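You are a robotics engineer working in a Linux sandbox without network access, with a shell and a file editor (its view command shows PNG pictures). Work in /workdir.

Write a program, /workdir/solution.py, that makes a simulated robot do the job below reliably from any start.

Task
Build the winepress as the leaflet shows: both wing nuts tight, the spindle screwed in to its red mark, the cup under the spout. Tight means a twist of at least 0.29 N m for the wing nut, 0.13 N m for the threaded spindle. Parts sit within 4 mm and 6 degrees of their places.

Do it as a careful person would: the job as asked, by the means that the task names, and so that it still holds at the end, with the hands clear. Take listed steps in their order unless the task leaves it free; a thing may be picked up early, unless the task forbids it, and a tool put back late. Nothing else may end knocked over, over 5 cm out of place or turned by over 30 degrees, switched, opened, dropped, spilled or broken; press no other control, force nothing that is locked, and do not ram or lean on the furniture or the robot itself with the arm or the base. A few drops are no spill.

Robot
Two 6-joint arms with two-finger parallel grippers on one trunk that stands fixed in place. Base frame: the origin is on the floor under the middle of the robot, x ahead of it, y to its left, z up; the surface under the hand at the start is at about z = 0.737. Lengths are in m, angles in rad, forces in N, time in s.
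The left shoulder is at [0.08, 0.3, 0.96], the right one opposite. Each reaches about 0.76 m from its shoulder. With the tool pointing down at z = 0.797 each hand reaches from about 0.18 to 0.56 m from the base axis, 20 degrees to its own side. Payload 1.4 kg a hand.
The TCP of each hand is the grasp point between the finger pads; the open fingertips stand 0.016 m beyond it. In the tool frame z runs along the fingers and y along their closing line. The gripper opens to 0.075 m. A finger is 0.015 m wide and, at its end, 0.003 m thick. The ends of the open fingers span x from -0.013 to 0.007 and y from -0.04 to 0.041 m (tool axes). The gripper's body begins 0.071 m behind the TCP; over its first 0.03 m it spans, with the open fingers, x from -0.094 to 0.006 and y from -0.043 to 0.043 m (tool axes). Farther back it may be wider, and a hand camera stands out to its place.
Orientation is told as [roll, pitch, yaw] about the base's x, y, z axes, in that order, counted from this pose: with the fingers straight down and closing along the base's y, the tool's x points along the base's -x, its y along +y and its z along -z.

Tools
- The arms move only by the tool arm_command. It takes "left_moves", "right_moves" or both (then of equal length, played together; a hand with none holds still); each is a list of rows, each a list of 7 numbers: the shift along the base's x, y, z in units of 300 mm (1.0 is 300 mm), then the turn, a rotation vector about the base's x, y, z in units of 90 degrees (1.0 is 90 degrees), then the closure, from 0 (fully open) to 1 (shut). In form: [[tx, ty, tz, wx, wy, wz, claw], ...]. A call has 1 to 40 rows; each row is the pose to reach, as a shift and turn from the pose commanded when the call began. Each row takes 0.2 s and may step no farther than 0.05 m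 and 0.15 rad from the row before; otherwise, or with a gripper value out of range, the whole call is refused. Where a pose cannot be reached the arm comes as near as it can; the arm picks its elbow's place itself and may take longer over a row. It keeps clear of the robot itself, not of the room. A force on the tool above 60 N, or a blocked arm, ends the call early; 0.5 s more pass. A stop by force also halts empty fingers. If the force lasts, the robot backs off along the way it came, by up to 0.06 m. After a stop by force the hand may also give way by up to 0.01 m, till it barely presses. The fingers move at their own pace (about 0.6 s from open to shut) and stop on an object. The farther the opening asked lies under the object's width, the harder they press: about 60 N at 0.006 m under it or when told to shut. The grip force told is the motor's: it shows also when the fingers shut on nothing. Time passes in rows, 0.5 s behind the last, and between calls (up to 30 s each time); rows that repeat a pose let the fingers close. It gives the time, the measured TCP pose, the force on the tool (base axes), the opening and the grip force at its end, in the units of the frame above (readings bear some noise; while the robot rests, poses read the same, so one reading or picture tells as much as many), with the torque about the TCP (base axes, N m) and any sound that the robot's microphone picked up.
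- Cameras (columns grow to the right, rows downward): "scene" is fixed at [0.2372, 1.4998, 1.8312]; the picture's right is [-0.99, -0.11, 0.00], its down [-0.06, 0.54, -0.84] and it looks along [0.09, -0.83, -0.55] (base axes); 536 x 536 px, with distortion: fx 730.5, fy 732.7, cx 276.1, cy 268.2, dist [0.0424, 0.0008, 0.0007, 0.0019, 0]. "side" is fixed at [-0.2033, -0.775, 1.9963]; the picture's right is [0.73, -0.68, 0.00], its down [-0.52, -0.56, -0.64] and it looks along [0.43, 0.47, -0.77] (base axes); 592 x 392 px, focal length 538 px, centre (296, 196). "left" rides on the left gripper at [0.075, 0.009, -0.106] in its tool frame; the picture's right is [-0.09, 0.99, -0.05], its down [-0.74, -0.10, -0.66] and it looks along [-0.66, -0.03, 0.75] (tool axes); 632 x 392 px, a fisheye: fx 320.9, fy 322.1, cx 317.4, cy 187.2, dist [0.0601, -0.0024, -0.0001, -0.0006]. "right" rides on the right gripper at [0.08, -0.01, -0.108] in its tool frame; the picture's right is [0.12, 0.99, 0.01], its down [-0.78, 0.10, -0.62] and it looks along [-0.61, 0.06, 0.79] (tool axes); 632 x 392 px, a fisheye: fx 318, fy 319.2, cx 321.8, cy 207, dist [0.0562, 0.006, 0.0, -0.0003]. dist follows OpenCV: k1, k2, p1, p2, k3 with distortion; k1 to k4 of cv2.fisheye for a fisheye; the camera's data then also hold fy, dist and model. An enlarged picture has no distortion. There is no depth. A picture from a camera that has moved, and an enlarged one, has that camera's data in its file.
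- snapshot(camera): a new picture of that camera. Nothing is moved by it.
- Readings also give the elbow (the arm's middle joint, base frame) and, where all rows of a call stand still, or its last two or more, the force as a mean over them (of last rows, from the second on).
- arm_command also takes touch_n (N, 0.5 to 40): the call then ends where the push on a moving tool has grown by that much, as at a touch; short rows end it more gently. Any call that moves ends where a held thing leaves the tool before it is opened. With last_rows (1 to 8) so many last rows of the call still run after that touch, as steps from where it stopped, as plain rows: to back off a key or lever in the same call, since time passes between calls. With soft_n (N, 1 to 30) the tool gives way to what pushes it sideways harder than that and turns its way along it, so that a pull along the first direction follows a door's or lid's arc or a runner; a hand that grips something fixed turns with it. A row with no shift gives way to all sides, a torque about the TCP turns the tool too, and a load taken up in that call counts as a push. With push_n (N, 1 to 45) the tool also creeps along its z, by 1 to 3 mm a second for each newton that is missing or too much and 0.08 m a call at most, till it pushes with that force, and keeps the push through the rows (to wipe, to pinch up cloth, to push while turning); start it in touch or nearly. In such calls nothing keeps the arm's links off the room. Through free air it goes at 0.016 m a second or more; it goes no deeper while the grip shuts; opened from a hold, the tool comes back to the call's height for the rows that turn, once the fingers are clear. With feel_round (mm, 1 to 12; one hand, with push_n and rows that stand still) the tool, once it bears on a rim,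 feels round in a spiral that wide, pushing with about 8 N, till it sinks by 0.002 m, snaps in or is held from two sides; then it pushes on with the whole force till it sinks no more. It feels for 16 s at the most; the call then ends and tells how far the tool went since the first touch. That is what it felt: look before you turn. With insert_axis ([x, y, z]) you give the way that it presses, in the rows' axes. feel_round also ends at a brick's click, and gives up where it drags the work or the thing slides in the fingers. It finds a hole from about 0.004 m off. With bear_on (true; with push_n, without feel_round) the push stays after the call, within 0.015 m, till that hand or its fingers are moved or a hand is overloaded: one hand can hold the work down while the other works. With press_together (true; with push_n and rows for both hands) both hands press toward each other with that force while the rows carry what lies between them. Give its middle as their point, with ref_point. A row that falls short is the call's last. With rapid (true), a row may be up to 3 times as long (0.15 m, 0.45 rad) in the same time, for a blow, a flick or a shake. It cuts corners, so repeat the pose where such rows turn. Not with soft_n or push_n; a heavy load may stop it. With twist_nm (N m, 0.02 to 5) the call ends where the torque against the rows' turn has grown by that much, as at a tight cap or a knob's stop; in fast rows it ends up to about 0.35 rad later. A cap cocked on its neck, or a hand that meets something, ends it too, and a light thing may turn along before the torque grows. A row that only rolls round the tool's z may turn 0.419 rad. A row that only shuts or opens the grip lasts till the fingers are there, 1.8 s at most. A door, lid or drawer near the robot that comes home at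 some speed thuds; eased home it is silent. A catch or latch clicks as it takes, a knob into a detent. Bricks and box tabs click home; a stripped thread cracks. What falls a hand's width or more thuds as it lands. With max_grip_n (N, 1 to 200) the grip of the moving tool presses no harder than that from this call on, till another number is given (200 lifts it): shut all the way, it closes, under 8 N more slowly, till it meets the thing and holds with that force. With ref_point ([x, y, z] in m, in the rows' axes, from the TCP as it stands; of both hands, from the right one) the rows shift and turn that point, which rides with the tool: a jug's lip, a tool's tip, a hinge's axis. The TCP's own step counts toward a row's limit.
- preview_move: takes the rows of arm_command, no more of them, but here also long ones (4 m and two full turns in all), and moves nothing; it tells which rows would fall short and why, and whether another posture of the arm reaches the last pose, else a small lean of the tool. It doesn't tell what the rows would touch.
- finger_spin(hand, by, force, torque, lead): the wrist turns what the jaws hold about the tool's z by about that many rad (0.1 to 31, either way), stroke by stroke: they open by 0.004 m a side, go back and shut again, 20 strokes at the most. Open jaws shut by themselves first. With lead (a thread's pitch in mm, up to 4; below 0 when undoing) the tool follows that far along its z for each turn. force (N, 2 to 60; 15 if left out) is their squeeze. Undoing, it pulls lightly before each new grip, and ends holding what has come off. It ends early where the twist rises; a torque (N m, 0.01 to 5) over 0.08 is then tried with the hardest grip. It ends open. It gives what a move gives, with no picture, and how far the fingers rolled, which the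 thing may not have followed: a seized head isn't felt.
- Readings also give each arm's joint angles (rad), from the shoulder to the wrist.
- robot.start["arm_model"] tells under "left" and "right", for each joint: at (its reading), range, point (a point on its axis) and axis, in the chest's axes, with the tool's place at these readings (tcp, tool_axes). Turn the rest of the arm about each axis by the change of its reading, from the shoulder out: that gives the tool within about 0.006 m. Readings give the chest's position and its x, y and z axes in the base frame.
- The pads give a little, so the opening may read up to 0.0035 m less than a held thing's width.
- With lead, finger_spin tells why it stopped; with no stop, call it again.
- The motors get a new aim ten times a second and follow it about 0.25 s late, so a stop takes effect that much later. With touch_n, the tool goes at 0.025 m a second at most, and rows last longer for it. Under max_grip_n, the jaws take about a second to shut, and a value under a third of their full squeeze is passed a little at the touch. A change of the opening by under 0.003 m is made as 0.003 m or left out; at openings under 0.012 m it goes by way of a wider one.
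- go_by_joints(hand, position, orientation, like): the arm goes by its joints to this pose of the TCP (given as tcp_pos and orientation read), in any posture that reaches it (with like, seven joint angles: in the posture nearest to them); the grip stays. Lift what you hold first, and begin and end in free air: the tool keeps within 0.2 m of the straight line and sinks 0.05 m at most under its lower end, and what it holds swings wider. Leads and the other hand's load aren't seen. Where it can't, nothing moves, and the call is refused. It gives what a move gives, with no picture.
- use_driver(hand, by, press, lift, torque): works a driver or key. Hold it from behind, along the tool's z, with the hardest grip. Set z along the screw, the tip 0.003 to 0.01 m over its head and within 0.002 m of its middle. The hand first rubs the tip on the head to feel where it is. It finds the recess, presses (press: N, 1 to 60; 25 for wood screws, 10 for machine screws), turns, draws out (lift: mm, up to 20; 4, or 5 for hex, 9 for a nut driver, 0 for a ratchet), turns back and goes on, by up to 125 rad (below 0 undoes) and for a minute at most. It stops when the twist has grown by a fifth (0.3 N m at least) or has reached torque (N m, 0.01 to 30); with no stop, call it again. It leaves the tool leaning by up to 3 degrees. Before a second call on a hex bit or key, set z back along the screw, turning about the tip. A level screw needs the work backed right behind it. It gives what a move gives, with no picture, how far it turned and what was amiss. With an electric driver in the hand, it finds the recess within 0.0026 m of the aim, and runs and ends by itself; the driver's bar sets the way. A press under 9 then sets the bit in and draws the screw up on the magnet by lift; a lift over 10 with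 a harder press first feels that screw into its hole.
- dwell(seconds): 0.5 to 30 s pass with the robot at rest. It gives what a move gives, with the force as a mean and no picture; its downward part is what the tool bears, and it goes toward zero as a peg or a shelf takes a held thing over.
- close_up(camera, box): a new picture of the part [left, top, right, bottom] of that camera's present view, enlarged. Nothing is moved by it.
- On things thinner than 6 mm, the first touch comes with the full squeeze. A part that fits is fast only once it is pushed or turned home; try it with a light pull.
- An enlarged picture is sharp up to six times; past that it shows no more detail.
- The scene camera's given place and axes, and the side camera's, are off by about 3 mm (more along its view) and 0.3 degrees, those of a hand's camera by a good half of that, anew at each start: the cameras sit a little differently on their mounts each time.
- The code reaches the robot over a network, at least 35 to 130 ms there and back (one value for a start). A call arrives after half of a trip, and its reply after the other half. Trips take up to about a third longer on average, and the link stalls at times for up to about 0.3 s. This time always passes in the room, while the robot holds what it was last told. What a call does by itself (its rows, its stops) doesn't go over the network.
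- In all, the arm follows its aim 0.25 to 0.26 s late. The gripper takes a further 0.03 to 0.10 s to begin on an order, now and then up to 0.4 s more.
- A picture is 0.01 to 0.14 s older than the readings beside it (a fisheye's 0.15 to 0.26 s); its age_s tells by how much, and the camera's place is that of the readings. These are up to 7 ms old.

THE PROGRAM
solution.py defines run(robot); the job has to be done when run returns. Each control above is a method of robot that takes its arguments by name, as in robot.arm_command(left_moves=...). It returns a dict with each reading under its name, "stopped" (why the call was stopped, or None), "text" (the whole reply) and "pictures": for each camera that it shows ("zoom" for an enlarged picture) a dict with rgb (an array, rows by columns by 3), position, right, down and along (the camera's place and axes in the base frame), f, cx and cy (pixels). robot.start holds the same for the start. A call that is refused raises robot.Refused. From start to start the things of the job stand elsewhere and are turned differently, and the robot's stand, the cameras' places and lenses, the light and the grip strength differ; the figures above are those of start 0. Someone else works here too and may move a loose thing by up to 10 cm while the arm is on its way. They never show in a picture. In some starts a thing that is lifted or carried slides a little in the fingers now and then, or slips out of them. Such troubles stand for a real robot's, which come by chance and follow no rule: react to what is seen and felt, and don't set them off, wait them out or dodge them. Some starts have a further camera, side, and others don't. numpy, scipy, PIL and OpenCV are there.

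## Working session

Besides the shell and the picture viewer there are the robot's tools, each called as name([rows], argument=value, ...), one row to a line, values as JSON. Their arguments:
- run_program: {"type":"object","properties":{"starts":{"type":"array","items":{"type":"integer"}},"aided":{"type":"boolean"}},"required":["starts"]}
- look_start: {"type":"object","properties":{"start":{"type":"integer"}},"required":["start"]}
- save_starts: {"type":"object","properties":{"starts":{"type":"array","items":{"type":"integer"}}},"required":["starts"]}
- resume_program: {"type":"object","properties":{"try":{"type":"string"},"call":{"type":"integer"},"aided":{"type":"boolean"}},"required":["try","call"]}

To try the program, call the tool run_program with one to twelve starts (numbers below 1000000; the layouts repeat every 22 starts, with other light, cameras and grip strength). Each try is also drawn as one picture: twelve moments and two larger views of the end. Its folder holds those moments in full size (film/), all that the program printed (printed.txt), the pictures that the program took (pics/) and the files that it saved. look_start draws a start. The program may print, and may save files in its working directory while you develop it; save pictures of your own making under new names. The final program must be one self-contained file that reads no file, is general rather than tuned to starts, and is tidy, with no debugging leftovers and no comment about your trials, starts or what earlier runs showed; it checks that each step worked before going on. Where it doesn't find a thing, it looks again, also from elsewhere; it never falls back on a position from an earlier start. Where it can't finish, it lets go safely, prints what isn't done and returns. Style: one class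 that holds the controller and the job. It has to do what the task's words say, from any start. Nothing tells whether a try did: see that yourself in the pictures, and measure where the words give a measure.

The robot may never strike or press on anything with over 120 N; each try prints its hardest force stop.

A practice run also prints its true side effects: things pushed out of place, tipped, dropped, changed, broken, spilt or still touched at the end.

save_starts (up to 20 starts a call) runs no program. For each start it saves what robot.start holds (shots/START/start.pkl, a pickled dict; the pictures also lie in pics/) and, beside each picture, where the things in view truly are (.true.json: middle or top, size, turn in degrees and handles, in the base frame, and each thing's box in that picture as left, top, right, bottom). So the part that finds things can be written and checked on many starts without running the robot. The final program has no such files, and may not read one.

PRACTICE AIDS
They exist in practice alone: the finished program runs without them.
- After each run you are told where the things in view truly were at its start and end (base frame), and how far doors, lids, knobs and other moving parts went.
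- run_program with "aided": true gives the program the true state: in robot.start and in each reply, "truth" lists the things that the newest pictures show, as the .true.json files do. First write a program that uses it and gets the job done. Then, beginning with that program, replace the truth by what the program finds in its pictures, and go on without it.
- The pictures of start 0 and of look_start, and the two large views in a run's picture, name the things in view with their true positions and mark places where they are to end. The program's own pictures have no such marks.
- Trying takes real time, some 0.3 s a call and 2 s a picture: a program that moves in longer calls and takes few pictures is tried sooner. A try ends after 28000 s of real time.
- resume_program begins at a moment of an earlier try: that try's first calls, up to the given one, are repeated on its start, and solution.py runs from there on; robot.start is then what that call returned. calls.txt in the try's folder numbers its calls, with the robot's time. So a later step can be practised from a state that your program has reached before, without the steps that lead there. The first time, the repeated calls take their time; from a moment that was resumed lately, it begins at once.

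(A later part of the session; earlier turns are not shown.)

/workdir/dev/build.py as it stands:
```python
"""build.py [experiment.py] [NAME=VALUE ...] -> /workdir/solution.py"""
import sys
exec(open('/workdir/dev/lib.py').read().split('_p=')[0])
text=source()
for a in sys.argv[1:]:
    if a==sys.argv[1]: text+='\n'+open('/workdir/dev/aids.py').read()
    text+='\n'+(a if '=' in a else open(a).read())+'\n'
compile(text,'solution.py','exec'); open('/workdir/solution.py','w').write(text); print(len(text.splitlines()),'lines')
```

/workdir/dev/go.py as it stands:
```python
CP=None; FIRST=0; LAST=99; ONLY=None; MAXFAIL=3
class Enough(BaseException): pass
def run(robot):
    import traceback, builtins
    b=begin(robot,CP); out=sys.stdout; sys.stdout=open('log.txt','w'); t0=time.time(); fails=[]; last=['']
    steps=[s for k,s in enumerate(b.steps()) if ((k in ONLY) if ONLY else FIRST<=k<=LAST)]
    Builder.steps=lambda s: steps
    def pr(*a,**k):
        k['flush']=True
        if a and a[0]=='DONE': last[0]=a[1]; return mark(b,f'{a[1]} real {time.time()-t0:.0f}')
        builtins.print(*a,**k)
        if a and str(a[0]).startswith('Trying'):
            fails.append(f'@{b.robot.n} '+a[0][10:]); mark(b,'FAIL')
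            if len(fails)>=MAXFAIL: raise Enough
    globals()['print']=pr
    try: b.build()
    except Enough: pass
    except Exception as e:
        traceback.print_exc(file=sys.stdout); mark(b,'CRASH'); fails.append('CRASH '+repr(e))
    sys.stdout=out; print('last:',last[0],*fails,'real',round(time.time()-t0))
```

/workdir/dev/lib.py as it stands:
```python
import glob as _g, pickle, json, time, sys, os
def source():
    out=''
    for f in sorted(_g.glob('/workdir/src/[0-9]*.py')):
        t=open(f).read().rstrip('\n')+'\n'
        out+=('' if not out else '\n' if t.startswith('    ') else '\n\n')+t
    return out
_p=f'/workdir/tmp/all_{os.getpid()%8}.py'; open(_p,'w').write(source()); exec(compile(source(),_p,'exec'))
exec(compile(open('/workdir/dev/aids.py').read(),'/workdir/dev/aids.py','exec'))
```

```bash
cd /workdir && cat src/40_arm.py && cat src/20_parts.py
```

```text
# ---------------------------------------------------------------- one arm

TOOL_DOWN = np.diag([-1.0, 1.0, -1.0])
FULL_OPENING = 0.075


def tool_pose(at, azimuth, tilt):
    """A tool pose with a level closing line; the fingers lean from straight down toward the azimuth."""
    return pose(at, rot(azimuth * UP) @ rot([0, -tilt, 0]) @ TOOL_DOWN)


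def claw_for(opening):
    return float(np.clip(1 - opening / FULL_OPENING, 0, 1))


def camera_pose(picture):
    axes = np.c_[picture["right"], picture["down"], picture["along"]]
    return pose(picture["position"], Rotation.from_matrix(axes).as_matrix())


class Arm:
    """Kinematics of an arm, and a running estimate of how its true hand differs from the readings.

    Joint angles are (swing, shoulder, elbow, wrist pitch, wrist yaw, roll) as read, signed alike for both arms.
    The errors are the joints' backlash (6), their offsets (6), their sag (3), a shift of the whole arm (3) and
    the shift and turn of the camera on its bracket (6)."""

    LEAD, UPPER, FORE, CRANK, WRIST = 0.02, 0.264, 0.2523, 0.2402, 0.074
    TOOL = np.array([0.044, 0.0, 0.1662])
    HOME = np.array([0.0, 0.47, 1.615, 1.057, 0.0, 0.0])  # here the offsets leave the TCP's place true
    PLAY = np.array([0.0022, 0.0022, 0.0015, 0.004, 0.006, 0.006])
    FRICTION = np.array([0.001, 0.004, 0.0015, 0.011, 0.007, 0.009])  # how far each joint trails its command

    def __init__(self, name, start):
        self.name, self.side = name, 1 if name == "left" else -1
        model = start["arm_model"][name]
        self.base = np.array(start["chest position"]) + [*model["point"][0][:2], model["point"][1][2]]
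        self.limits = np.delete(np.array(model["range"]), 2, 0) - np.array([0, 0, 0, 0, PI / 2, 0])[:, None]
        self.limits[0], self.limits[2, 0] = (-1.9, 1.9), self.CRANK + 0.12
        self.home = self.forward(self.HOME)
        self.home_motion = self.home[:3, :3] @ self.motions(self.HOME)[:3]
        self.errors = np.r_[np.zeros(12), 0.0015, 0.004, 0.015, np.zeros(9)]
        self.doubt = np.diag(np.r_[self.PLAY, 0.007, 0.004, 0.018, 0.06, 0.025, 0.045, 0.003, 0.004, 0.01,
                                   0.001, 0.001, 0.002, [0.001] * 3, [0.003] * 3] ** 2)
        self.hand = Body("hand", gripper_shape(75))
        self.held = self.grip = self.lay = None  # the part in the hand, how it is held and how it lay before
        self.aim = self.joints = self.inverse(self.reading(start))
        self.lead, self.droop, self.claw = np.zeros(6), np.array([0, -0.005, 0.018, -0.018, 0, 0]), 0.0
        self.command = self.forward(self.aim - self.droop)
        self.mount = inv(self.reading(start)) @ camera_pose(start["pictures"][name])
        self.camera = View(start["pictures"][name], self.hand, self.mount)
        self.update(start)

    def reading(self, reply):
        axes = Rotation.from_euler("xyz", reply[self.name + "_orientation"]).as_matrix() @ TOOL_DOWN
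        return pose(reply[self.name + "_tcp_pos"], axes)

    def links(self, joints):
        """Shoulder, elbow, pitch joint and wrist centre; the wrist's axes; the tool's pose."""
        swing, shoulder, elbow, pitch, yaw, roll = joints
        out = np.array([math.cos(swing), math.sin(swing), 0])
        points = [self.base + self.LEAD * out]
        for length, angle in ((self.UPPER, shoulder), (self.FORE, shoulder + elbow - self.CRANK),
                              (self.WRIST, shoulder + elbow + pitch)):
            points.append(points[-1] + length * (math.sin(angle) * out + math.cos(angle) * UP))
        wrist = rot(swing * UP) @ rot([0, shoulder + elbow + pitch, 0])
        axes = wrist @ rot([yaw, 0, 0]) @ rot(roll * UP)
        return points, wrist, pose(points[-1] + axes @ self.TOOL, axes)

    def forward(self, joints):
        """The tool's pose as it is read."""
        return self.links(joints)[2]

    def inverse(self, tool):
        """Joint angles for a tool pose as it is read, whatever the limits; if it is too far, the elbow bends back."""
        centre = tool[:3, 3] - tool[:3, :3] @ self.TOOL - self.base
        swing = heading(centre)
        axes = rot(-swing * UP) @ tool[:3, :3]
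        lean = math.atan2(axes[0, 2], axes[2, 2]) % (2 * PI)
        out = norm(centre[:2]) - self.LEAD - self.WRIST * math.sin(lean)
        high = centre[2] - self.WRIST * math.cos(lean)
        cosine = (out ** 2 + high ** 2 - self.UPPER ** 2 - self.FORE ** 2) / (2 * self.UPPER * self.FORE)
        bend = math.acos(max(-1.0, cosine)) if cosine < 1 else 1 - cosine
        shoulder = math.atan2(out, high) - math.atan2(self.FORE * math.sin(bend), self.UPPER + self.FORE * math.cos(bend))
        return np.array([swing, shoulder, bend + self.CRANK, lean - shoulder - bend - self.CRANK,
                         -math.asin(max(-1.0, min(1.0, axes[1, 2]))), math.atan2(axes[1, 0], axes[1, 1])])

    def slack(self, joints):
        """How far the joints are from their limits; negative if the pose is out of reach."""
        return min((joints - self.limits[:, 0]).min(), (self.limits[:, 1] - joints).min())

    def levers(self, joints):
        """How much of its greatest load shoulder, elbow and wrist pitch each bear."""
        angles = np.cumsum(joints[1:4]) - [0, self.CRANK, 0]
        lengths = [self.UPPER, self.FORE, self.WRIST + 0.04 * math.cos(joints[4])]
        return np.cumsum((lengths * np.sin(angles))[::-1])[::-1] / [0.4, 0.3, 0.11]

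    def joint_errors(self, joints):
        return self.errors[:6] + self.errors[6:12] + np.r_[0, self.errors[12:15] * self.levers(joints), 0, 0]

    def place(self, joints):
        """Where the hand truly is at these joint angles."""
        return shifted(self.forward(joints + self.joint_errors(joints)), self.shift) @ self.bracket

    def solve(self, true_pose):
        """The joint angles at which the hand truly is at this pose."""
        joints = self.inverse(shifted(true_pose @ inv(self.bracket), -self.shift))
        return joints - self.joint_errors(joints - self.errors[6:12])

    def commands(self, route):
        """The poses to command, a row each, so that the soft and sticky joints follow a route of joint angles."""
        poses = [self.command]
        for joints in route:
            self.lead, self.aim = np.clip(self.lead + 5 * (joints - self.aim), -self.FRICTION, self.FRICTION), joints
            poses += line(poses[-1], self.forward(np.clip(joints + self.lead - self.droop, *self.limits.T)), 0.048)
        return poses[1:]

    def trim(self, share):
        """Puts a share of the way that the joints are off their aim down to their droop."""
        miss = share * (self.joints - self.aim)
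        self.droop, self.aim = self.droop + miss, self.aim + miss

    @property
    def grips(self):
        """Whether something keeps the jaws from closing as far as they are told."""
        return self.opening > (1 - self.claw) * FULL_OPENING + 0.003

    @property
    def lag(self):
        """From where the hand is to where it is meant to be."""
        return (self.forward(self.aim) - self.read)[:3, 3]

    def motions(self, joints):
        """How each joint shifts and turns the hand, in the hand's axes."""
        points, wrist, tool = self.links(joints)
        axes = np.array([UP, wrist[:, 1], wrist[:, 1], wrist[:, 1], wrist[:, 0], tool[:3, 2]])
        arms = tool[:3, 3] - np.array([self.base, *points, points[3]])
        return np.r_[tool[:3, :3].T @ np.cross(axes, arms).T, tool[:3, :3].T @ axes.T]

    def influence(self, joints):
        """How each of the errors shifts and turns the hand, in the hand's axes."""
        truly = joints + self.joint_errors(joints)
        motions, shifts = self.motions(truly), np.r_[self.forward(truly)[:3, :3].T, np.zeros((3, 3))]
        return np.c_[motions, motions - shifts @ self.home_motion, motions[:, 1:4] * self.levers(joints), shifts, np.eye(6)]

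    def hand_doubt(self):
        influence = self.influence(self.joints)
        return influence @ self.doubt @ influence.T

    def believe(self, errors, doubt):
        self.errors, self.doubt = errors, (doubt + doubt.T) / 2
        self.shift = errors[15:18] + (self.home - self.forward(self.HOME + errors[6:12]))[:3, 3]
        self.bracket = nudged(np.eye(4), errors[18:])
        self.hand.local = self.place(self.joints)

    def loosen(self, kept):
        """Forgets all but a part of what is known about the backlash."""
        keep = np.r_[np.ones(6) * kept, np.ones(18)]
        fresh = np.diag((1 - keep ** 2) * np.r_[self.PLAY, np.zeros(18)] ** 2)
        self.believe(self.errors * keep, self.doubt * np.outer(keep, keep) + fresh)

    def update(self, reply):
        """Takes in the readings of a reply."""
        self.opening, self.force, self.torque = [np.array(reply[self.name + key])[()]
                                                 for key in ("_width", "_wrist_force", "_ft_torque")]
        self.hand.shape = gripper_shape(max(0, round(self.opening / MM)))
        self.stand_at(self.reading(reply))

    def stand_at(self, read):
        before, self.read, self.joints = self.joints, read, self.inverse(read)
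        self.loosen(0.97 * np.exp(-np.abs(self.joints - before) / 0.25))

    def learn(self, seen_pose, noise=0.0, left=0.0):
        """Takes in the hand's pose as seen: either a measurement and its noise, or an estimate and the doubt left."""
        doubt = self.hand_doubt() + noise
        gain = self.doubt @ self.influence(self.joints).T @ np.linalg.inv(doubt)
        self.believe(self.errors + gain @ offset(self.place(self.joints), seen_pose),
                     self.doubt - gain @ (doubt - left) @ gain.T)

    def stance(self, point, azimuth, dip, far):
        """The hand's pose in which the camera sees a point, clear of the fingers, in this direction and at this distance."""
        squint = math.atan2(-self.mount[0, 2], self.mount[2, 2]) - 20 * DEG
        turned = tool_pose((0, 0, 0), azimuth, PI / 2 - dip - squint)
        eye = point - far * tool_pose((0, 0, 0), azimuth, PI / 2 - dip)[:3, 2]
        return shifted(turned, eye - carry(turned, self.mount[:3, 3]))

    def paced(self, corners):
        """Joint angles along straight lines through the corners, a row apart, starting and ending gently."""
        fine = np.vstack([np.linspace(first, last, 7) for first, last in zip(corners, corners[1:])])
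        tools = [self.forward(joints) for joints in fine]
        steps = np.array([offset(first, last) for first, last in zip(tools, tools[1:])])
        rows = np.r_[0, np.cumsum(np.maximum(norm(steps[:, :3], axis=1) / 0.036, norm(steps[:, 3:], axis=1) / 0.125))]
        marks = np.r_[0, np.cumsum([0.5] + [1] * int(rows[-1]) + [0.5])]
        return list(np.array([np.interp(marks / marks[-1] * rows[-1], rows, column) for column in fine.T]).T)

    def balls(self, joints, opening, load=None):
        """Balls (x, y, z, radius) that fill the arm, the gripper, its camera and its load."""
        (shoulder, elbow, pitch, centre), wrist, tool = self.links(joints + self.joint_errors(joints))
        stalk = np.linspace([-0.012, 0, -0.12], self.mount[:3, 3] - 0.011 * self.mount[:3, 2], 9)
        hand = np.r_[gripper_balls(round(opening / MM)), np.c_[stalk, [0.007] * 8 + [0.017]]]
        if load is not None:
            hand = np.r_[hand, np.c_[load, np.zeros(len(load))]]
        links = np.r_[np.linspace(elbow, pitch, 6), np.linspace(shoulder, elbow, 6)[3:5],
                      [centre - 0.06 * wrist[:, 0], (pitch + centre) / 2 - 0.04 * wrist[:, 0]]]
        middles = np.r_[carry(tool @ self.bracket, hand[:, :3]), links] + self.shift
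        return np.c_[middles, np.r_[hand[:, 3], [0.055, 0.055] + [0.042] * 8]]

    def apart(self, balls, joints=None):
        """How near each set of balls comes to this arm."""
        own = self.balls(self.joints if joints is None else joints, self.opening)
        return np.min([norm(balls[..., :3] - ball[:3], axis=-1) - balls[..., 3] - ball[3]
                       for ball in np.r_[own[:2], own[own[:, 3] > 0.01]]], (0, -1))
# ---------------------------------------------------------------- the kit (in millimetres, at its nominal size)

BOARD_TOP, TRAY_TOP, SHOULDER, STUD_TOP, POST_Y, CUP_X = 11.5, 61.8, 185.0, 211.5, 92.0, -122.0
SLOT_RADIUS, SLOT_FLOOR, FOOT_HEIGHT, STAVE_LENGTH = 56.0, 4.0, 18.0, 75.0
CONE_TOP, TOP_HEIGHT, GROOVE = 84.0, 15.2, 9.0
BEAM_HEIGHT, BUSH_TOP, RED_MARK, HANDLE_Z = 13.7, 23.8, 25.0, 94.0
RACK_PLACES = [(x, y, 6.0) for x in (-30, 30) for y in (-90, -45, 0, 45, 90)]
TOP_RIM, NO_RIMS = {"rims": (False, True)}, {"rims": (False, False)}


def press_shape():
    """Board, tray and posts. The origin is on the table, under the middle of the tray; the spout points to -x."""
    solids = [box("board", (-159.5, 93.8), 134.3, (0, BOARD_TOP)),
              rod("board", 26.3, (0, BOARD_TOP + 0.2), pose((CUP_X, 0, 0)), **TOP_RIM),
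              rod("cream", 29.2, (0, BOARD_TOP + 0.1), pose((CUP_X, 0, 0)), **TOP_RIM),
              box("cream", 85, 125, (58, TRAY_TOP), rims=(True, False)),
              box("cream", (81.5, 85), 125, (TRAY_TOP, 70), **TOP_RIM),
              box("cream", (-105.8, -85), 11.2, (58, TRAY_TOP))]
    for side in (1, -1):
        post = pose((0, side * POST_Y, 0))
        solids += [box("cream", 85, (side * 121.5, side * 125), (TRAY_TOP, 70), **TOP_RIM),
                   box("cream", (-85, -81.5), (side * 11.2, side * 125), (TRAY_TOP, 70), **TOP_RIM),
                   box("cream", (-105.8, -81.5), (side * 7.8, side * 11.2), (TRAY_TOP, 70), **TOP_RIM),
                   rod("steel", 10, (TRAY_TOP, 74), post, rims=(True, False)),
                   rod("steel", (10, 6), (74, 84), post, **NO_RIMS),
                   rod("steel", 6, (84, SHOULDER), post, **TOP_RIM),
                   rod("steel", 3.9, (SHOULDER, STUD_TOP), post, **TOP_RIM)]
        solids += [rod("mark", (11.5, 8), (BOARD_TOP, 58), pose((x, side * 105, 0))) for x in (65, -65)]
        solids += [rod("steel", 5.3, (BOARD_TOP, 15.3), pose((x, side * 120, 0)), **TOP_RIM) for x in (-145.2, -100.2)]
    return Shape(solids)


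def slot_frame(index):
    """A slot's floor in the foot ring: x runs along the slot, y outward."""
    return turn(z=index * 36 * DEG) @ pose((0, SLOT_RADIUS, SLOT_FLOOR))


def foot_shape():
    solids = [rod("red", 68.6, (0, FOOT_HEIGHT))]
    for end in (1, -1):
        solids += [box("red", (end * 64, end * 100.7), (side * 11.1, side * 16.8), (0, 11.7)) for side in (1, -1)]
        solids.append(box("red", (end * 64, end * 81), 11.1, (0, 11.7)))
    slots = [box("red", 13.3, 5.3, (0, FOOT_HEIGHT - SLOT_FLOOR), slot_frame(k), **TOP_RIM) for k in range(10)]
    return Shape(solids, [rod("red", 46.3, (0, FOOT_HEIGHT))] + slots)


def nut_shape():
    wing = [(6.5, 4), (14.2, 6), (20.8, 14), (20.8, 18.8), (18, 22), (13, 21.5), (6.5, 12)]
    wings = [Solid("brass", wing, wing, -2, 2, turn(z=angle) @ turn(x=PI / 2)) for angle in (0, PI)]
    return Shape([rod("brass", (8.8, 7), (0, 12.5))] + wings, [rod("brass", 4.1, (0, 12.5))])


def spindle_shape():
    return Shape([rod("steel", 5.85, (0, RED_MARK), rims=(True, False)), rod("mark", 6, (RED_MARK, 29.8)),
                  rod("steel", 5.85, (29.8, 85), **NO_RIMS), rod("steel", 10, (85, 101.3)),
                  rod("black", 5.8, (-28.2, 28.2), pose((0, 0, HANDLE_Z)) @ turn(y=PI / 2))])


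SHAPES = {
    "press": press_shape(), "foot ring": foot_shape(), "wing nut": nut_shape(), "spindle": spindle_shape(),
    "stave": Shape([box("beech", 13, 5, (0.4, STAVE_LENGTH - 0.4))]),
    "rack": Shape([box("rack", 55, 112, (0, 20))]),
    "full rack": Shape([box("rack", 55, 112, (0, 20))]
                       + [box("beech", 13, 5, (0, STAVE_LENGTH), pose(place), **TOP_RIM) for place in RACK_PLACES]),
    "top ring": Shape([rod("red", 68.5, (0, 15.2))], [rod("red", 46.4, (0, 15.2))]),
    "plate": Shape([rod("beech", 43.9, (0, 15.5)), rod("steel", 12.9, (15.5, 58))]),
    "beam": Shape([box("red", 107.9, 13.9, (0, 13.6)), rod("brass", 13.3, (13.6, 23.8))],
                  [rod("red", 7.6, (0, 23.8))] + [rod("red", 4.4, (0, 13.6), pose((x, 0, 0))) for x in (POST_Y, -POST_Y)]),
    "cup": Shape([rod("enamel", (23.9, 26), (0, 41.6))], [rod("enamel", 23.8, (3, 41.6), **TOP_RIM)]),
    "block": Shape([box("rack", 28, 28, (0, 36))]),
    "leaflet": Shape([Solid("paper", *[[(0, 0), (215, 0), (160, 278)]] * 2, -223, 223, turn(x=PI / 2))]),
    "table": Shape([box("green", (-260, 400), 640, (-30, 0))]),
    "trunk": Shape([box("dark", (-200, 178), 450, (-900, -97)), rod("dark", 50, (-110, 900), pose((-50, 0, 0)))]
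                   + [rod("dark", 68, (-110, 50), pose((60, y, 0))) for y in (300, -300)]),
}

COUNTS = {"stave": 10, "wing nut": 2}

# How far (degrees) a part's axis may be tipped as it lies on the table, and over how much of a turn to look for it.
TIPPED = {"wing nut": (98, 116, 0), "spindle": (87.3,), "stave": (90, 0), "block": (0, 90)}
PERIOD = {"press": PI / 2, "leaflet": PI / 2, "top ring": 0, "plate": 0, "cup": 0, "wing nut": 2 * PI, "spindle": 2 * PI}


def lying(name, tipped, scale):
    """The pose of a part that lies on the table with its middle over the origin."""
    frame = turn(x=tipped * DEG)
    middle = carry(frame, SHAPES[name].middle) * (name != "leaflet")
    return shifted(frame, -scale * np.r_[middle[:2], carry(frame, SHAPES[name].corners)[:, 2].min()])


# ---------------------------------------------------------------- the gripper (in millimetres, tool axes)

# Sections of a finger: z, its span along x, and how far its inner and outer faces lie beyond the opening.
FINGER = [(16, -5, 4.9, 0, 2.9), (-9, -28, 5.2, 0.6, 7.1), (-42, -57.5, 5.6, 2.7, 20.2), (-54, -80, 5.8, 3.4, 24.8),
          (-66, -94, 6, 4, 26)]


def finger_solids(opening, sections=FINGER):
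    solids = []
    for side in (1, -1):
        cuts = [rectangle((x0, x1), (side * (opening / 2 + inner), side * (opening / 2 + outer)))
                for _, x0, x1, inner, outer in sections]
        solids += [Solid("dark", cuts[k + 1], cuts[k], sections[k + 1][0], sections[k][0], rims=(False, k == 0))
                   for k in range(len(sections) - 1)]
    return solids


@functools.lru_cache(None)
def gripper_shape(opening):
    return Shape(finger_solids(opening) + [box("dark", (-94, 6), 43, (-87, -66)),
                                           rod("dark", 29, (-200, -87), pose((-44, 0, 0)))])


@functools.lru_cache(None)
def gripper_balls(opening):
    """Balls (x, y, z, radius; in metres) that fill the gripper."""
    balls, sections = [], np.array(FINGER[::-1])
    for z in (14.6, 10.5, 6, 0, -8, -18, -32, -52):
        x0, x1, inner, outer = [np.interp(z, sections[:, 0], column) for column in sections[:, 1:].T]
        radius = (outer - inner) / 2
        balls += [(x, side * (opening / 2 + inner + radius), z, radius)
                  for x in np.linspace(x0 + radius, x1 - radius, 4) for side in (1, -1)]
    balls += [(x, y, -76, 14) for x in (-82, -56, -30, -6) for y in (-31, 0, 31)]
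    balls += [(-44, 0, z, 32) for z in (-105, -140, -175)] + [(-78, 0, -100, 17)]
    return np.array(balls) * MM
```

```bash
cd /workdir && python3 dev/build.py dev/go.py MAXFAIL=3
```

```text
2101 lines
```

run_program(starts=[13,12,11,5])

```text
start 13: the program ran to its end; ended at 178 s after 81 calls; force stops 0; side effects: none; picture: runs/035_start13/film.png
truly, at the start (base frame, m): slotted foot ring middle [0.658, -0.249, 0.75], turned 41.0 degrees; beech stave middle [0.344, 0.292, 0.783], turned -180.0 degrees; beech stave middle [0.344, 0.248, 0.783], turned -180.0 degrees; beech stave middle [0.344, 0.204, 0.783], turned -180.0 degrees; beech stave middle [0.345, 0.161, 0.783], turned -180.0 degrees; beech stave middle [0.345, 0.117, 0.783], turned -180.0 degrees; beech stave middle [0.402, 0.292, 0.783], turned -180.0 degrees; beech stave middle [0.402, 0.248, 0.783], turned -180.0 degrees; beech stave middle [0.403, 0.205, 0.783], turned -180.0 degrees; beech stave middle [0.403, 0.161, 0.783], turned -3.0 degrees; beech stave middle [0.403, 0.117, 0.783], turned -180.0 degrees; grooved top ring middle [0.592, 0.184, 0.749], turned -30.0 degrees; pressing plate middle [0.546, 0.364, 0.77], turned 73.0 degrees; cross beam middle [0.459, -0.326, 0.753], turned -115.0 degrees; juice cup middle [0.3, -0.005, 0.762], turned -94.0 degrees; wing nut middle [0.313, -0.228, 0.748], turned -15.0 degrees
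truly, at the end (base frame, m): slotted foot ring middle [0.658, -0.249, 0.75], turned 41.0 degrees; beech stave middle [0.344, 0.292, 0.783], turned -180.0 degrees; beech stave middle [0.344, 0.248, 0.783], turned -180.0 degrees; beech stave middle [0.344, 0.204, 0.783], turned -180.0 degrees; beech stave middle [0.345, 0.161, 0.783], turned -180.0 degrees; beech stave middle [0.345, 0.117, 0.783], turned -180.0 degrees; beech stave middle [0.402, 0.292, 0.783], turned -180.0 degrees; beech stave middle [0.402, 0.248, 0.783], turned -180.0 degrees; beech stave middle [0.403, 0.205, 0.783], turned -180.0 degrees; beech stave middle [0.403, 0.161, 0.783], turned -3.0 degrees; beech stave middle [0.403, 0.117, 0.783], turned -180.0 degrees; grooved top ring middle [0.592, 0.184, 0.749], turned -30.0 degrees; pressing plate middle [0.546, 0.364, 0.77], turned 73.0 degrees; cross beam middle [0.459, -0.326, 0.753], turned -115.0 degrees; juice cup middle [0.3, -0.005, 0.762], turned -94.0 degrees; wing nut middle [0.313, -0.228, 0.748], turned -15.0 degrees
last: find the parts @27 set the foot ring: no free way for the right arm. @55 set the foot ring: no free way for the right arm. @81 set the foot ring: no free way for the right arm. real 239

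start 12: the program ran to its end; ended at 274 s after 165 calls; force stops 0; side effects: none; picture: runs/035_start12/film.png
truly, at the start (base frame, m): slotted foot ring middle [0.525, 0.188, 0.754], turned 144.0 degrees; beech stave middle [0.287, 0.385, 0.788], turned -15.0 degrees; beech stave middle [0.275, 0.343, 0.788], turned 163.0 degrees; beech stave middle [0.262, 0.301, 0.788], turned 163.0 degrees; beech stave middle [0.25, 0.259, 0.788], turned 163.0 degrees; beech stave middle [0.237, 0.217, 0.788], turned 163.0 degrees; beech stave middle [0.344, 0.369, 0.788], turned 163.0 degrees; beech stave middle [0.331, 0.326, 0.788], turned 166.0 degrees; beech stave middle [0.319, 0.284, 0.788], turned 163.0 degrees; beech stave middle [0.306, 0.242, 0.788], turned 163.0 degrees; beech stave middle [0.294, 0.2, 0.788], turned 163.0 degrees; grooved top ring middle [0.655, -0.172, 0.753], turned -92.0 degrees; pressing plate middle [0.483, 0.38, 0.775], turned -4.0 degrees; cross beam middle [0.429, -0.283, 0.757], turned -53.0 degrees; juice cup middle [0.275, -0.17, 0.766], turned -134.0 degrees; wing nut middle [0.247, -0.393, 0.753], turned 88.0 degrees
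truly, at the end (base frame, m): slotted foot ring middle [0.456, -0.035, 0.815], turned 92.0 degrees; beech stave middle [0.288, 0.385, 0.788], turned -15.0 degrees; beech stave middle [0.272, 0.344, 0.789], turned 163.0 degrees; beech stave middle [0.263, 0.301, 0.788], turned 163.0 degrees; beech stave middle [0.25, 0.259, 0.788], turned 163.0 degrees; beech stave middle [0.238, 0.217, 0.788], turned 163.0 degrees; beech stave middle [0.511, -0.034, 0.846], turned 92.0 degrees; beech stave middle [0.316, 0.33, 0.787], turned 157.0 degrees; beech stave middle [0.319, 0.284, 0.788], turned 163.0 degrees; beech stave middle [0.306, 0.242, 0.788], turned 163.0 degrees; beech stave middle [0.294, 0.2, 0.788], turned 163.0 degrees; grooved top ring middle [0.655, -0.172, 0.753], turned -92.0 degrees; pressing plate middle [0.483, 0.38, 0.775], turned -4.0 degrees; cross beam middle [0.429, -0.283, 0.757], turned -53.0 degrees; juice cup middle [0.275, -0.17, 0.766], turned -134.0 degrees; wing nut middle [0.247, -0.393, 0.753], turned 88.0 degrees
last: set stave 1 @109 set stave 2: the stave slipped out of the fingers. @135 set stave 2: no way to take the stave to its place. @165 set stave 2: the stave is not properly between the fingers. real 367

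start 11: the program ran to its end; ended at 207 s after 101 calls; force stops 0; side effects: none; picture: runs/035_start11/film.png
truly, at the start (base frame, m): slotted foot ring middle [0.686, -0.266, 0.756], turned 14.0 degrees; beech stave middle [0.329, 0.3, 0.79], turned -174.0 degrees; beech stave middle [0.334, 0.256, 0.79], turned -174.0 degrees; beech stave middle [0.338, 0.211, 0.79], turned 6.0 degrees; beech stave middle [0.343, 0.167, 0.79], turned -174.0 degrees; beech stave middle [0.348, 0.123, 0.79], turned -174.0 degrees; beech stave middle [0.388, 0.306, 0.79], turned -174.0 degrees; beech stave middle [0.393, 0.262, 0.79], turned -174.0 degrees; beech stave middle [0.397, 0.217, 0.79], turned -174.0 degrees; beech stave middle [0.402, 0.173, 0.79], turned -174.0 degrees; beech stave middle [0.406, 0.129, 0.79], turned -174.0 degrees; grooved top ring middle [0.587, 0.188, 0.755], turned -30.0 degrees; pressing plate middle [0.513, 0.397, 0.776], turned -95.0 degrees; cross beam middle [0.611, -0.477, 0.759], turned -166.0 degrees; juice cup middle [0.317, -0.001, 0.768], turned 72.0 degrees; wing nut middle [0.348, -0.109, 0.753], turned -83.0 degrees
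truly, at the end (base frame, m): slotted foot ring middle [0.606, -0.373, 0.756], turned 20.0 degrees; beech stave middle [0.329, 0.3, 0.79], turned -174.0 degrees; beech stave middle [0.334, 0.256, 0.79], turned -174.0 degrees; beech stave middle [0.338, 0.211, 0.79], turned 6.0 degrees; beech stave middle [0.343, 0.167, 0.79], turned -174.0 degrees; beech stave middle [0.348, 0.123, 0.79], turned -174.0 degrees; beech stave middle [0.388, 0.306, 0.79], turned -174.0 degrees; beech stave middle [0.393, 0.262, 0.79], turned -174.0 degrees; beech stave middle [0.397, 0.217, 0.79], turned -174.0 degrees; beech stave middle [0.402, 0.173, 0.79], turned -174.0 degrees; beech stave middle [0.406, 0.129, 0.79], turned -174.0 degrees; grooved top ring middle [0.587, 0.188, 0.755], turned -30.0 degrees; pressing plate middle [0.513, 0.397, 0.776], turned -95.0 degrees; cross beam middle [0.611, -0.477, 0.759], turned -166.0 degrees; juice cup middle [0.317, -0.001, 0.768], turned 72.0 degrees; wing nut middle [0.348, -0.109, 0.753], turned -83.0 degrees
last: find the parts @49 set the foot ring: no free way for the right arm. @76 set the foot ring: no free way for the right arm. @101 set the foot ring: no free way for the right arm. real 283

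start 5: the program ran to its end; ended at 461 s after 291 calls; force stops 0; side effects: none; picture: runs/035_start5/film.png
truly, at the start (base frame, m): slotted foot ring middle [0.649, 0.254, 0.739], turned 109.0 degrees; beech stave middle [0.438, 0.356, 0.774], turned -166.0 degrees; beech stave middle [0.449, 0.312, 0.774], turned -166.0 degrees; beech stave middle [0.46, 0.268, 0.774], turned -166.0 degrees; beech stave middle [0.471, 0.224, 0.774], turned -166.0 degrees; beech stave middle [0.481, 0.18, 0.774], turned -166.0 degrees; beech stave middle [0.497, 0.371, 0.774], turned -166.0 degrees; beech stave middle [0.508, 0.327, 0.774], turned -166.0 degrees; beech stave middle [0.519, 0.282, 0.774], turned -164.0 degrees; beech stave middle [0.529, 0.238, 0.774], turned -166.0 degrees; beech stave middle [0.54, 0.194, 0.774], turned -166.0 degrees; grooved top ring middle [0.58, -0.244, 0.738], turned 120.0 degrees; pressing plate middle [0.578, 0.479, 0.761], turned -42.0 degrees; cross beam middle [0.613, -0.385, 0.743], turned 18.0 degrees; juice cup middle [0.333, -0.107, 0.752], turned 146.0 degrees; wing nut middle [0.325, 0.063, 0.737], turned -149.0 degrees
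truly, at the end (base frame, m): slotted foot ring middle [0.543, 0.004, 0.802], turned 90.0 degrees; beech stave middle [0.438, 0.356, 0.774], turned -166.0 degrees; beech stave middle [0.449, 0.312, 0.774], turned -166.0 degrees; beech stave middle [0.6, 0.005, 0.835], turned -90.0 degrees; beech stave middle [0.471, 0.224, 0.774], turned -166.0 degrees; beech stave middle [0.589, -0.029, 0.835], turned -126.0 degrees; beech stave middle [0.497, 0.371, 0.774], turned -166.0 degrees; beech stave middle [0.508, 0.327, 0.774], turned -166.0 degrees; beech stave middle [0.589, 0.038, 0.835], turned -54.0 degrees; beech stave middle [0.529, 0.238, 0.774], turned -166.0 degrees; beech stave middle [0.54, 0.194, 0.774], turned -166.0 degrees; grooved top ring middle [0.58, -0.244, 0.738], turned 120.0 degrees; pressing plate middle [0.578, 0.479, 0.761], turned -42.0 degrees; cross beam middle [0.613, -0.385, 0.743], turned 18.0 degrees; juice cup middle [0.333, -0.107, 0.752], turned 146.0 degrees; wing nut middle [0.325, 0.063, 0.737], turned -149.0 degrees
last: set stave 2 @138 set stave 2: no free way for the left arm. @264 set stave 3: the stave does not sit in its place. @291 set stave 3: no free way for the right arm. real 626
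```

```bash
cd /workdir && for s in 13 11 12; do echo == $s; grep -v '   leg\|  look' runs/035_start$s/log.txt | cut -c1-170 | head -50; done
```

```text
== 13
press 10 [0.51, -0.043, 0.735] 0.979
full rack 1.41 0 [0.374, 0.207, 0.775]; leaflet 1.17 0 [0.874, 0.274, 0.871]; foot ring 1.36 0 [0.66, -0.251, 0.743]; top ring 1.53 0 [0.595, 0.185, 0.743]; beam 1.52 0 [
plan foot ring 1.2 right -18 43 0; -;
Trying to set the foot ring: no free way for the right arm.
## FAIL: call 27 t=65.2
foot ring 1.32 0 [0.66, -0.251, 0.743]; top ring 1.55 0 [0.595, 0.185, 0.743]; beam 1.54 0 [0.46, -0.328, 0.746]; plate 1.33 0 [0.549, 0.368, 0.763]; block 1.46 0 [0.356,
Trying to set the foot ring: no free way for the right arm.
## FAIL: call 55 t=122.8
foot ring 1.38 0 [0.66, -0.251, 0.744]; top ring 1.49 0 [0.595, 0.185, 0.743]; beam 1.52 0 [0.46, -0.329, 0.747]; plate 1.24 0 [0.548, 0.369, 0.764]; block 1.49 0 [0.357,
Trying to set the foot ring: no free way for the right arm.
## FAIL: call 81 t=177.7
== 11
press 9 [0.536, -0.08, 0.743] 0.99
full rack 1.48 0 [0.367, 0.215, 0.783]; leaflet 0.86 0.51 [0.798, 0.267, 0.88]; foot ring 1.33 0 [0.683, -0.268, 0.752]; top ring 1.6 0 [0.587, 0.189, 0.75]; beam 1.26 0 
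plan foot ring -; 2.1 right 144 38 0;
closed 22.3 22.1 [-1.7 0.5 0.3|0.0 0.2 -0.4]
in hand [-2.2 -0.1 -1.8|0.1 0.1 -0.2]
foot ring 1.34 0 [0.605, -0.375, 0.751]; plan foot ring 0.9 right -36 38 0; -;
Trying to set the foot ring: no free way for the right arm.
## FAIL: call 49 t=96.9
foot ring 1.27 0.94 [0.604, -0.373, 0.751]; top ring 1.62 0 [0.586, 0.189, 0.75]; beam 1.16 0 [0.608, -0.476, 0.754]; plate 1.45 0 [0.513, 0.398, 0.771]; block 1.3 0 [0.3
Trying to set the foot ring: no free way for the right arm.
## FAIL: call 76 t=154.4
foot ring 1.3 1.04 [0.603, -0.373, 0.751]; top ring 1.63 0 [0.586, 0.189, 0.75]; beam 1.31 0 [0.607, -0.476, 0.754]; plate 1.45 0 [0.512, 0.398, 0.771]; block 1.4 0 [0.39
Trying to set the foot ring: no free way for the right arm.
## FAIL: call 101 t=206.6
== 12
press 10 [0.455, -0.035, 0.743] 0.979
full rack 1.43 0 [0.29, 0.293, 0.782]; leaflet 1.31 0 [0.783, 0.222, 0.879]; foot ring 1.47 0 [0.524, 0.188, 0.752]; top ring 1.61 0 [0.654, -0.173, 0.75]; beam 1.49 0 [0
plan foot ring 1.0 left 198 38 0; -;
closed 22.8 21.8 [0.5 0.5 -1.1|0.0 0.2 0.4]
in hand [0.4 -0.5 -1.9|1.3 0.4 2.0]
line up [-1.5 -3.4 -5.3|-0.5 0.6 -0.3]
line up [1.3 0.0 -1.0|0.2 -0.2 0.2]
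seek [-0.3 -0.6 -4.5|-0.0 0.0 -0.2] [ 0.5  0.9 -1.5]
line up [0.8 1.4 -6.0|-0.0 0.3 0.0]
line up [0.3 -0.3 2.1|-0.2 0.1 0.1]
seek [-1.3 -0.1 -5.8|-0.2 0.3 -0.1] [ 0.5 -0.2 -1.1]
seat [-0.2 -0.7 -0.1|-0.2 -0.1 0.2]
seat [0.2 -0.8 -0.3|0.2 0.0 -0.1]
## set the foot ring real 163: call 66 t=107.9
plan stave 1.4 left 90 32 0; -;
closed 24.4 25.5 [0.8 0.7 -0.3|-0.1 0.1 -0.1]
in hand [0.6 0.0 -0.9|-0.2 -1.2 0.2]
line up [4.3 3.6 -8.0|2.7 -0.5 0.0]
line up [-0.6 -0.2 -0.3|0.3 -0.2 0.1]
seek [0.1 0.2 -7.4|-0.2 0.3 -0.0] [ 1.6 -1.4  0.1]
seat [0.4 0.4 0.2|-0.0 0.1 0.0]
seat [0.3 0.7 -0.4|0.2 0.1 -0.0]
## set stave 1 real 219: call 95 t=145.0
plan stave 2.2 left 90 32 8; -;
closed 24.4 25.5 [0.7 1.1 0.0|-0.1 0.1 0.1]
in hand [-1.7 0.1 0.0|-0.6 5.0 0.0]
  [109 stopped in row 4 (left hand): the held thing left the tool; =m]
Trying to set stave 2: the stave slipped out of the fingers.
## FAIL: call 109 t=165.0
top ring 1.58 0 [0.654, -0.173, 0.75]; beam 1.48 0 [0.428, -0.284, 0.754]; plate 1.38 0 [0.483, 0.381, 0.771]; block 1.46 0 [0.295, -0.454, 0.76]; cup 1.34 0 [0.274, -0.1
Trying to set stave 2: no way to take the stave to its place.
## FAIL: call 135 t=205.1
top ring 1.56 0 [0.653, -0.173, 0.749]; beam 1.48 0 [0.427, -0.284, 0.754]; plate 1.36 0 [0.484, 0.381, 0.771]; block 1.5 0 [0.295, -0.454, 0.76]; cup 1.23 0 [0.274, -0.1
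closed 0.0 9.8 [-0.6 0.1 0.5|0.3 -0.1 -0.0]
Trying to set stave 2: the stave is not properly between the fingers.
## FAIL: call 165 t=274.0
```

```bash
cd /workdir && for s in 5; do echo == $s; grep -v '   leg\|  look' runs/035_start$s/log.txt | cut -c1-150 | head -90; done; cat dev/lib.py | head -80
```

```text
== 5
press 10 [0.54, 0.003, 0.728] 1.012
full rack 1.12 0 [0.487, 0.274, 0.769]; leaflet 0.96 0.77 [0.883, 0.354, 0.869]; foot ring 1.39 0 [0.647, 0.252, 0.737]; top ring 1.5 0 [0.576, -0.245
plan foot ring -; 2.9 left 36 38 0;
closed 22.9 22.6 [-0.8 0.7 -0.6|-0.1 -0.1 0.2]
in hand [-0.9 -0.2 -0.4|-0.2 0.1 0.3]
foot ring 1.29 0 [0.415, 0.499, 0.738]; plan foot ring 1.0 left 198 38 0; -;
closed 23.8 22.6 [1.2 0.7 -0.9|0.0 0.1 -0.3]
in hand [1.0 -0.3 -0.9|1.6 0.3 2.0]
line up [-3.7 -4.7 -0.2|-1.8 0.8 -0.3]
line up [-1.7 -0.7 -0.2|-0.1 0.2 -0.1]
line up [-0.7 0.7 1.0|0.1 0.1 -0.2]
seek [0.1 -0.3 -4.4|-0.1 -0.1 0.1] [ 2.5 -1.7 -2.9]
line up [0.6 2.7 -8.2|0.3 0.0 -0.1]
line up [0.5 0.5 -0.2|-0.0 -0.1 -0.1]
seek [0.7 0.3 -6.8|0.2 -0.1 0.3] [ 0.1 -0.2 -2.2]
seat [-0.1 -0.4 -0.2|0.2 0.2 0.2]
seat [0.7 -1.0 -0.3|0.3 0.1 0.0]
## set the foot ring real 230: call 96 t=157.3
plan stave 1.4 left 90 43 0; -;
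closed 25.5 26.3 [-0.6 0.3 0.5|0.0 0.0 0.1]
in hand [-1.3 -0.2 -1.2|-0.7 1.9 0.8]
line up [-2.0 0.9 -9.2|-0.9 0.4 -0.2]
line up [-0.3 -0.4 0.5|0.1 0.1 0.1]
seek [-0.2 -0.6 -7.8|-0.1 0.0 -0.1] [-0.3  0.4  0.4]
seat [0.1 0.4 0.1|0.4 0.2 -0.0]
seat [0.3 0.3 -0.7|0.2 0.2 0.0]
## set stave 1 real 294: call 129 t=199.2
plan stave 2.7 left 90 64 8; -;
closed 25.3 26.3 [-0.1 0.4 -0.9|-0.2 0.4 0.4]
in hand [-1.6 -0.0 -1.3|-0.3 1.1 0.5]
Trying to set stave 2: no free way for the left arm.
## FAIL: call 138 t=215.6
top ring 1.52 0 [0.575, -0.246, 0.735]; beam 1.3 0 [0.609, -0.387, 0.74]; plate 1.31 0 [0.577, 0.478, 0.758]; block 1.12 0 [0.355, -0.39, 0.747]; cup 
closed 25.3 26.3 [-0.2 -0.5 -1.0|-0.1 0.0 -0.1]
in hand [-1.3 -0.2 -1.1|-0.3 1.4 0.1]
line up [2.7 -1.5 -8.2|-0.2 -0.4 -0.1]
line up [0.9 -0.4 2.1|-0.1 -0.1 -0.2]
line up [1.0 -0.6 0.7|-0.4 -0.1 -0.0]
line up [0.5 1.6 -2.1|0.7 -0.5 -0.1]
line up [-0.3 -0.3 0.0|-0.3 0.0 0.2]
seek [-0.3 2.1 -3.0|0.3 -0.1 0.2] [-3.8  3.5  1.7]
seek [-0.2 -0.0 -5.5|0.1 -0.0 0.1] [ 1.8 -1.8  0.5]
seat [0.5 0.7 7.6|0.0 -0.2 -0.1]
seat [-0.4 -1.5 0.8|-0.7 0.2 1.4]
## set stave 2 real 481: call 218 t=344.4
plan stave 2.2 left 90 43 8; -;
closed 25.3 26.3 [0.6 -0.7 0.3|0.1 -0.0 0.3]
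in hand [0.4 0.0 -1.8|0.2 0.1 -0.4]
line up [-1.9 -3.3 -6.5|-1.0 -0.1 -0.0]
line up [0.9 -0.3 -1.3|-0.1 -0.3 -0.1]
line up [1.0 -0.4 -1.4|0.2 -0.2 -0.0]
line up [-0.9 -0.3 2.6|-0.6 0.0 0.0]
line up [-0.0 0.8 -1.3|0.6 -0.2 0.0]
seek [0.6 0.7 -7.1|0.0 -0.1 0.2] [ 3.4 -2.2  0.3]
seat [0.5 -0.3 2.5|-0.4 0.0 0.2]
seat [0.4 -3.2 1.3|-0.2 0.5 -1.6]
Trying to set stave 3: the stave does not sit in its place.
## FAIL: call 264 t=397.0
top ring 1.52 0 [0.576, -0.245, 0.735]; beam 1.36 0 [0.609, -0.386, 0.74]; plate 1.27 0 [0.577, 0.478, 0.758]; block 1.16 0 [0.354, -0.39, 0.747]; cup
Trying to set stave 3: no free way for the right arm.
## FAIL: call 291 t=461.1
import glob as _g, pickle, json, time, sys, os
def source():
    out=''
    for f in sorted(_g.glob('/workdir/src/[0-9]*.py')):
        t=open(f).read().rstrip('\n')+'\n'
        out+=('' if not out else '\n' if t.startswith('    ') else '\n\n')+t
    return out
_p=f'/workdir/tmp/all_{os.getpid()%8}.py'; open(_p,'w').write(source()); exec(compile(source(),_p,'exec'))
exec(compile(open('/workdir/dev/aids.py').read(),'/workdir/dev/aids.py','exec'))
```

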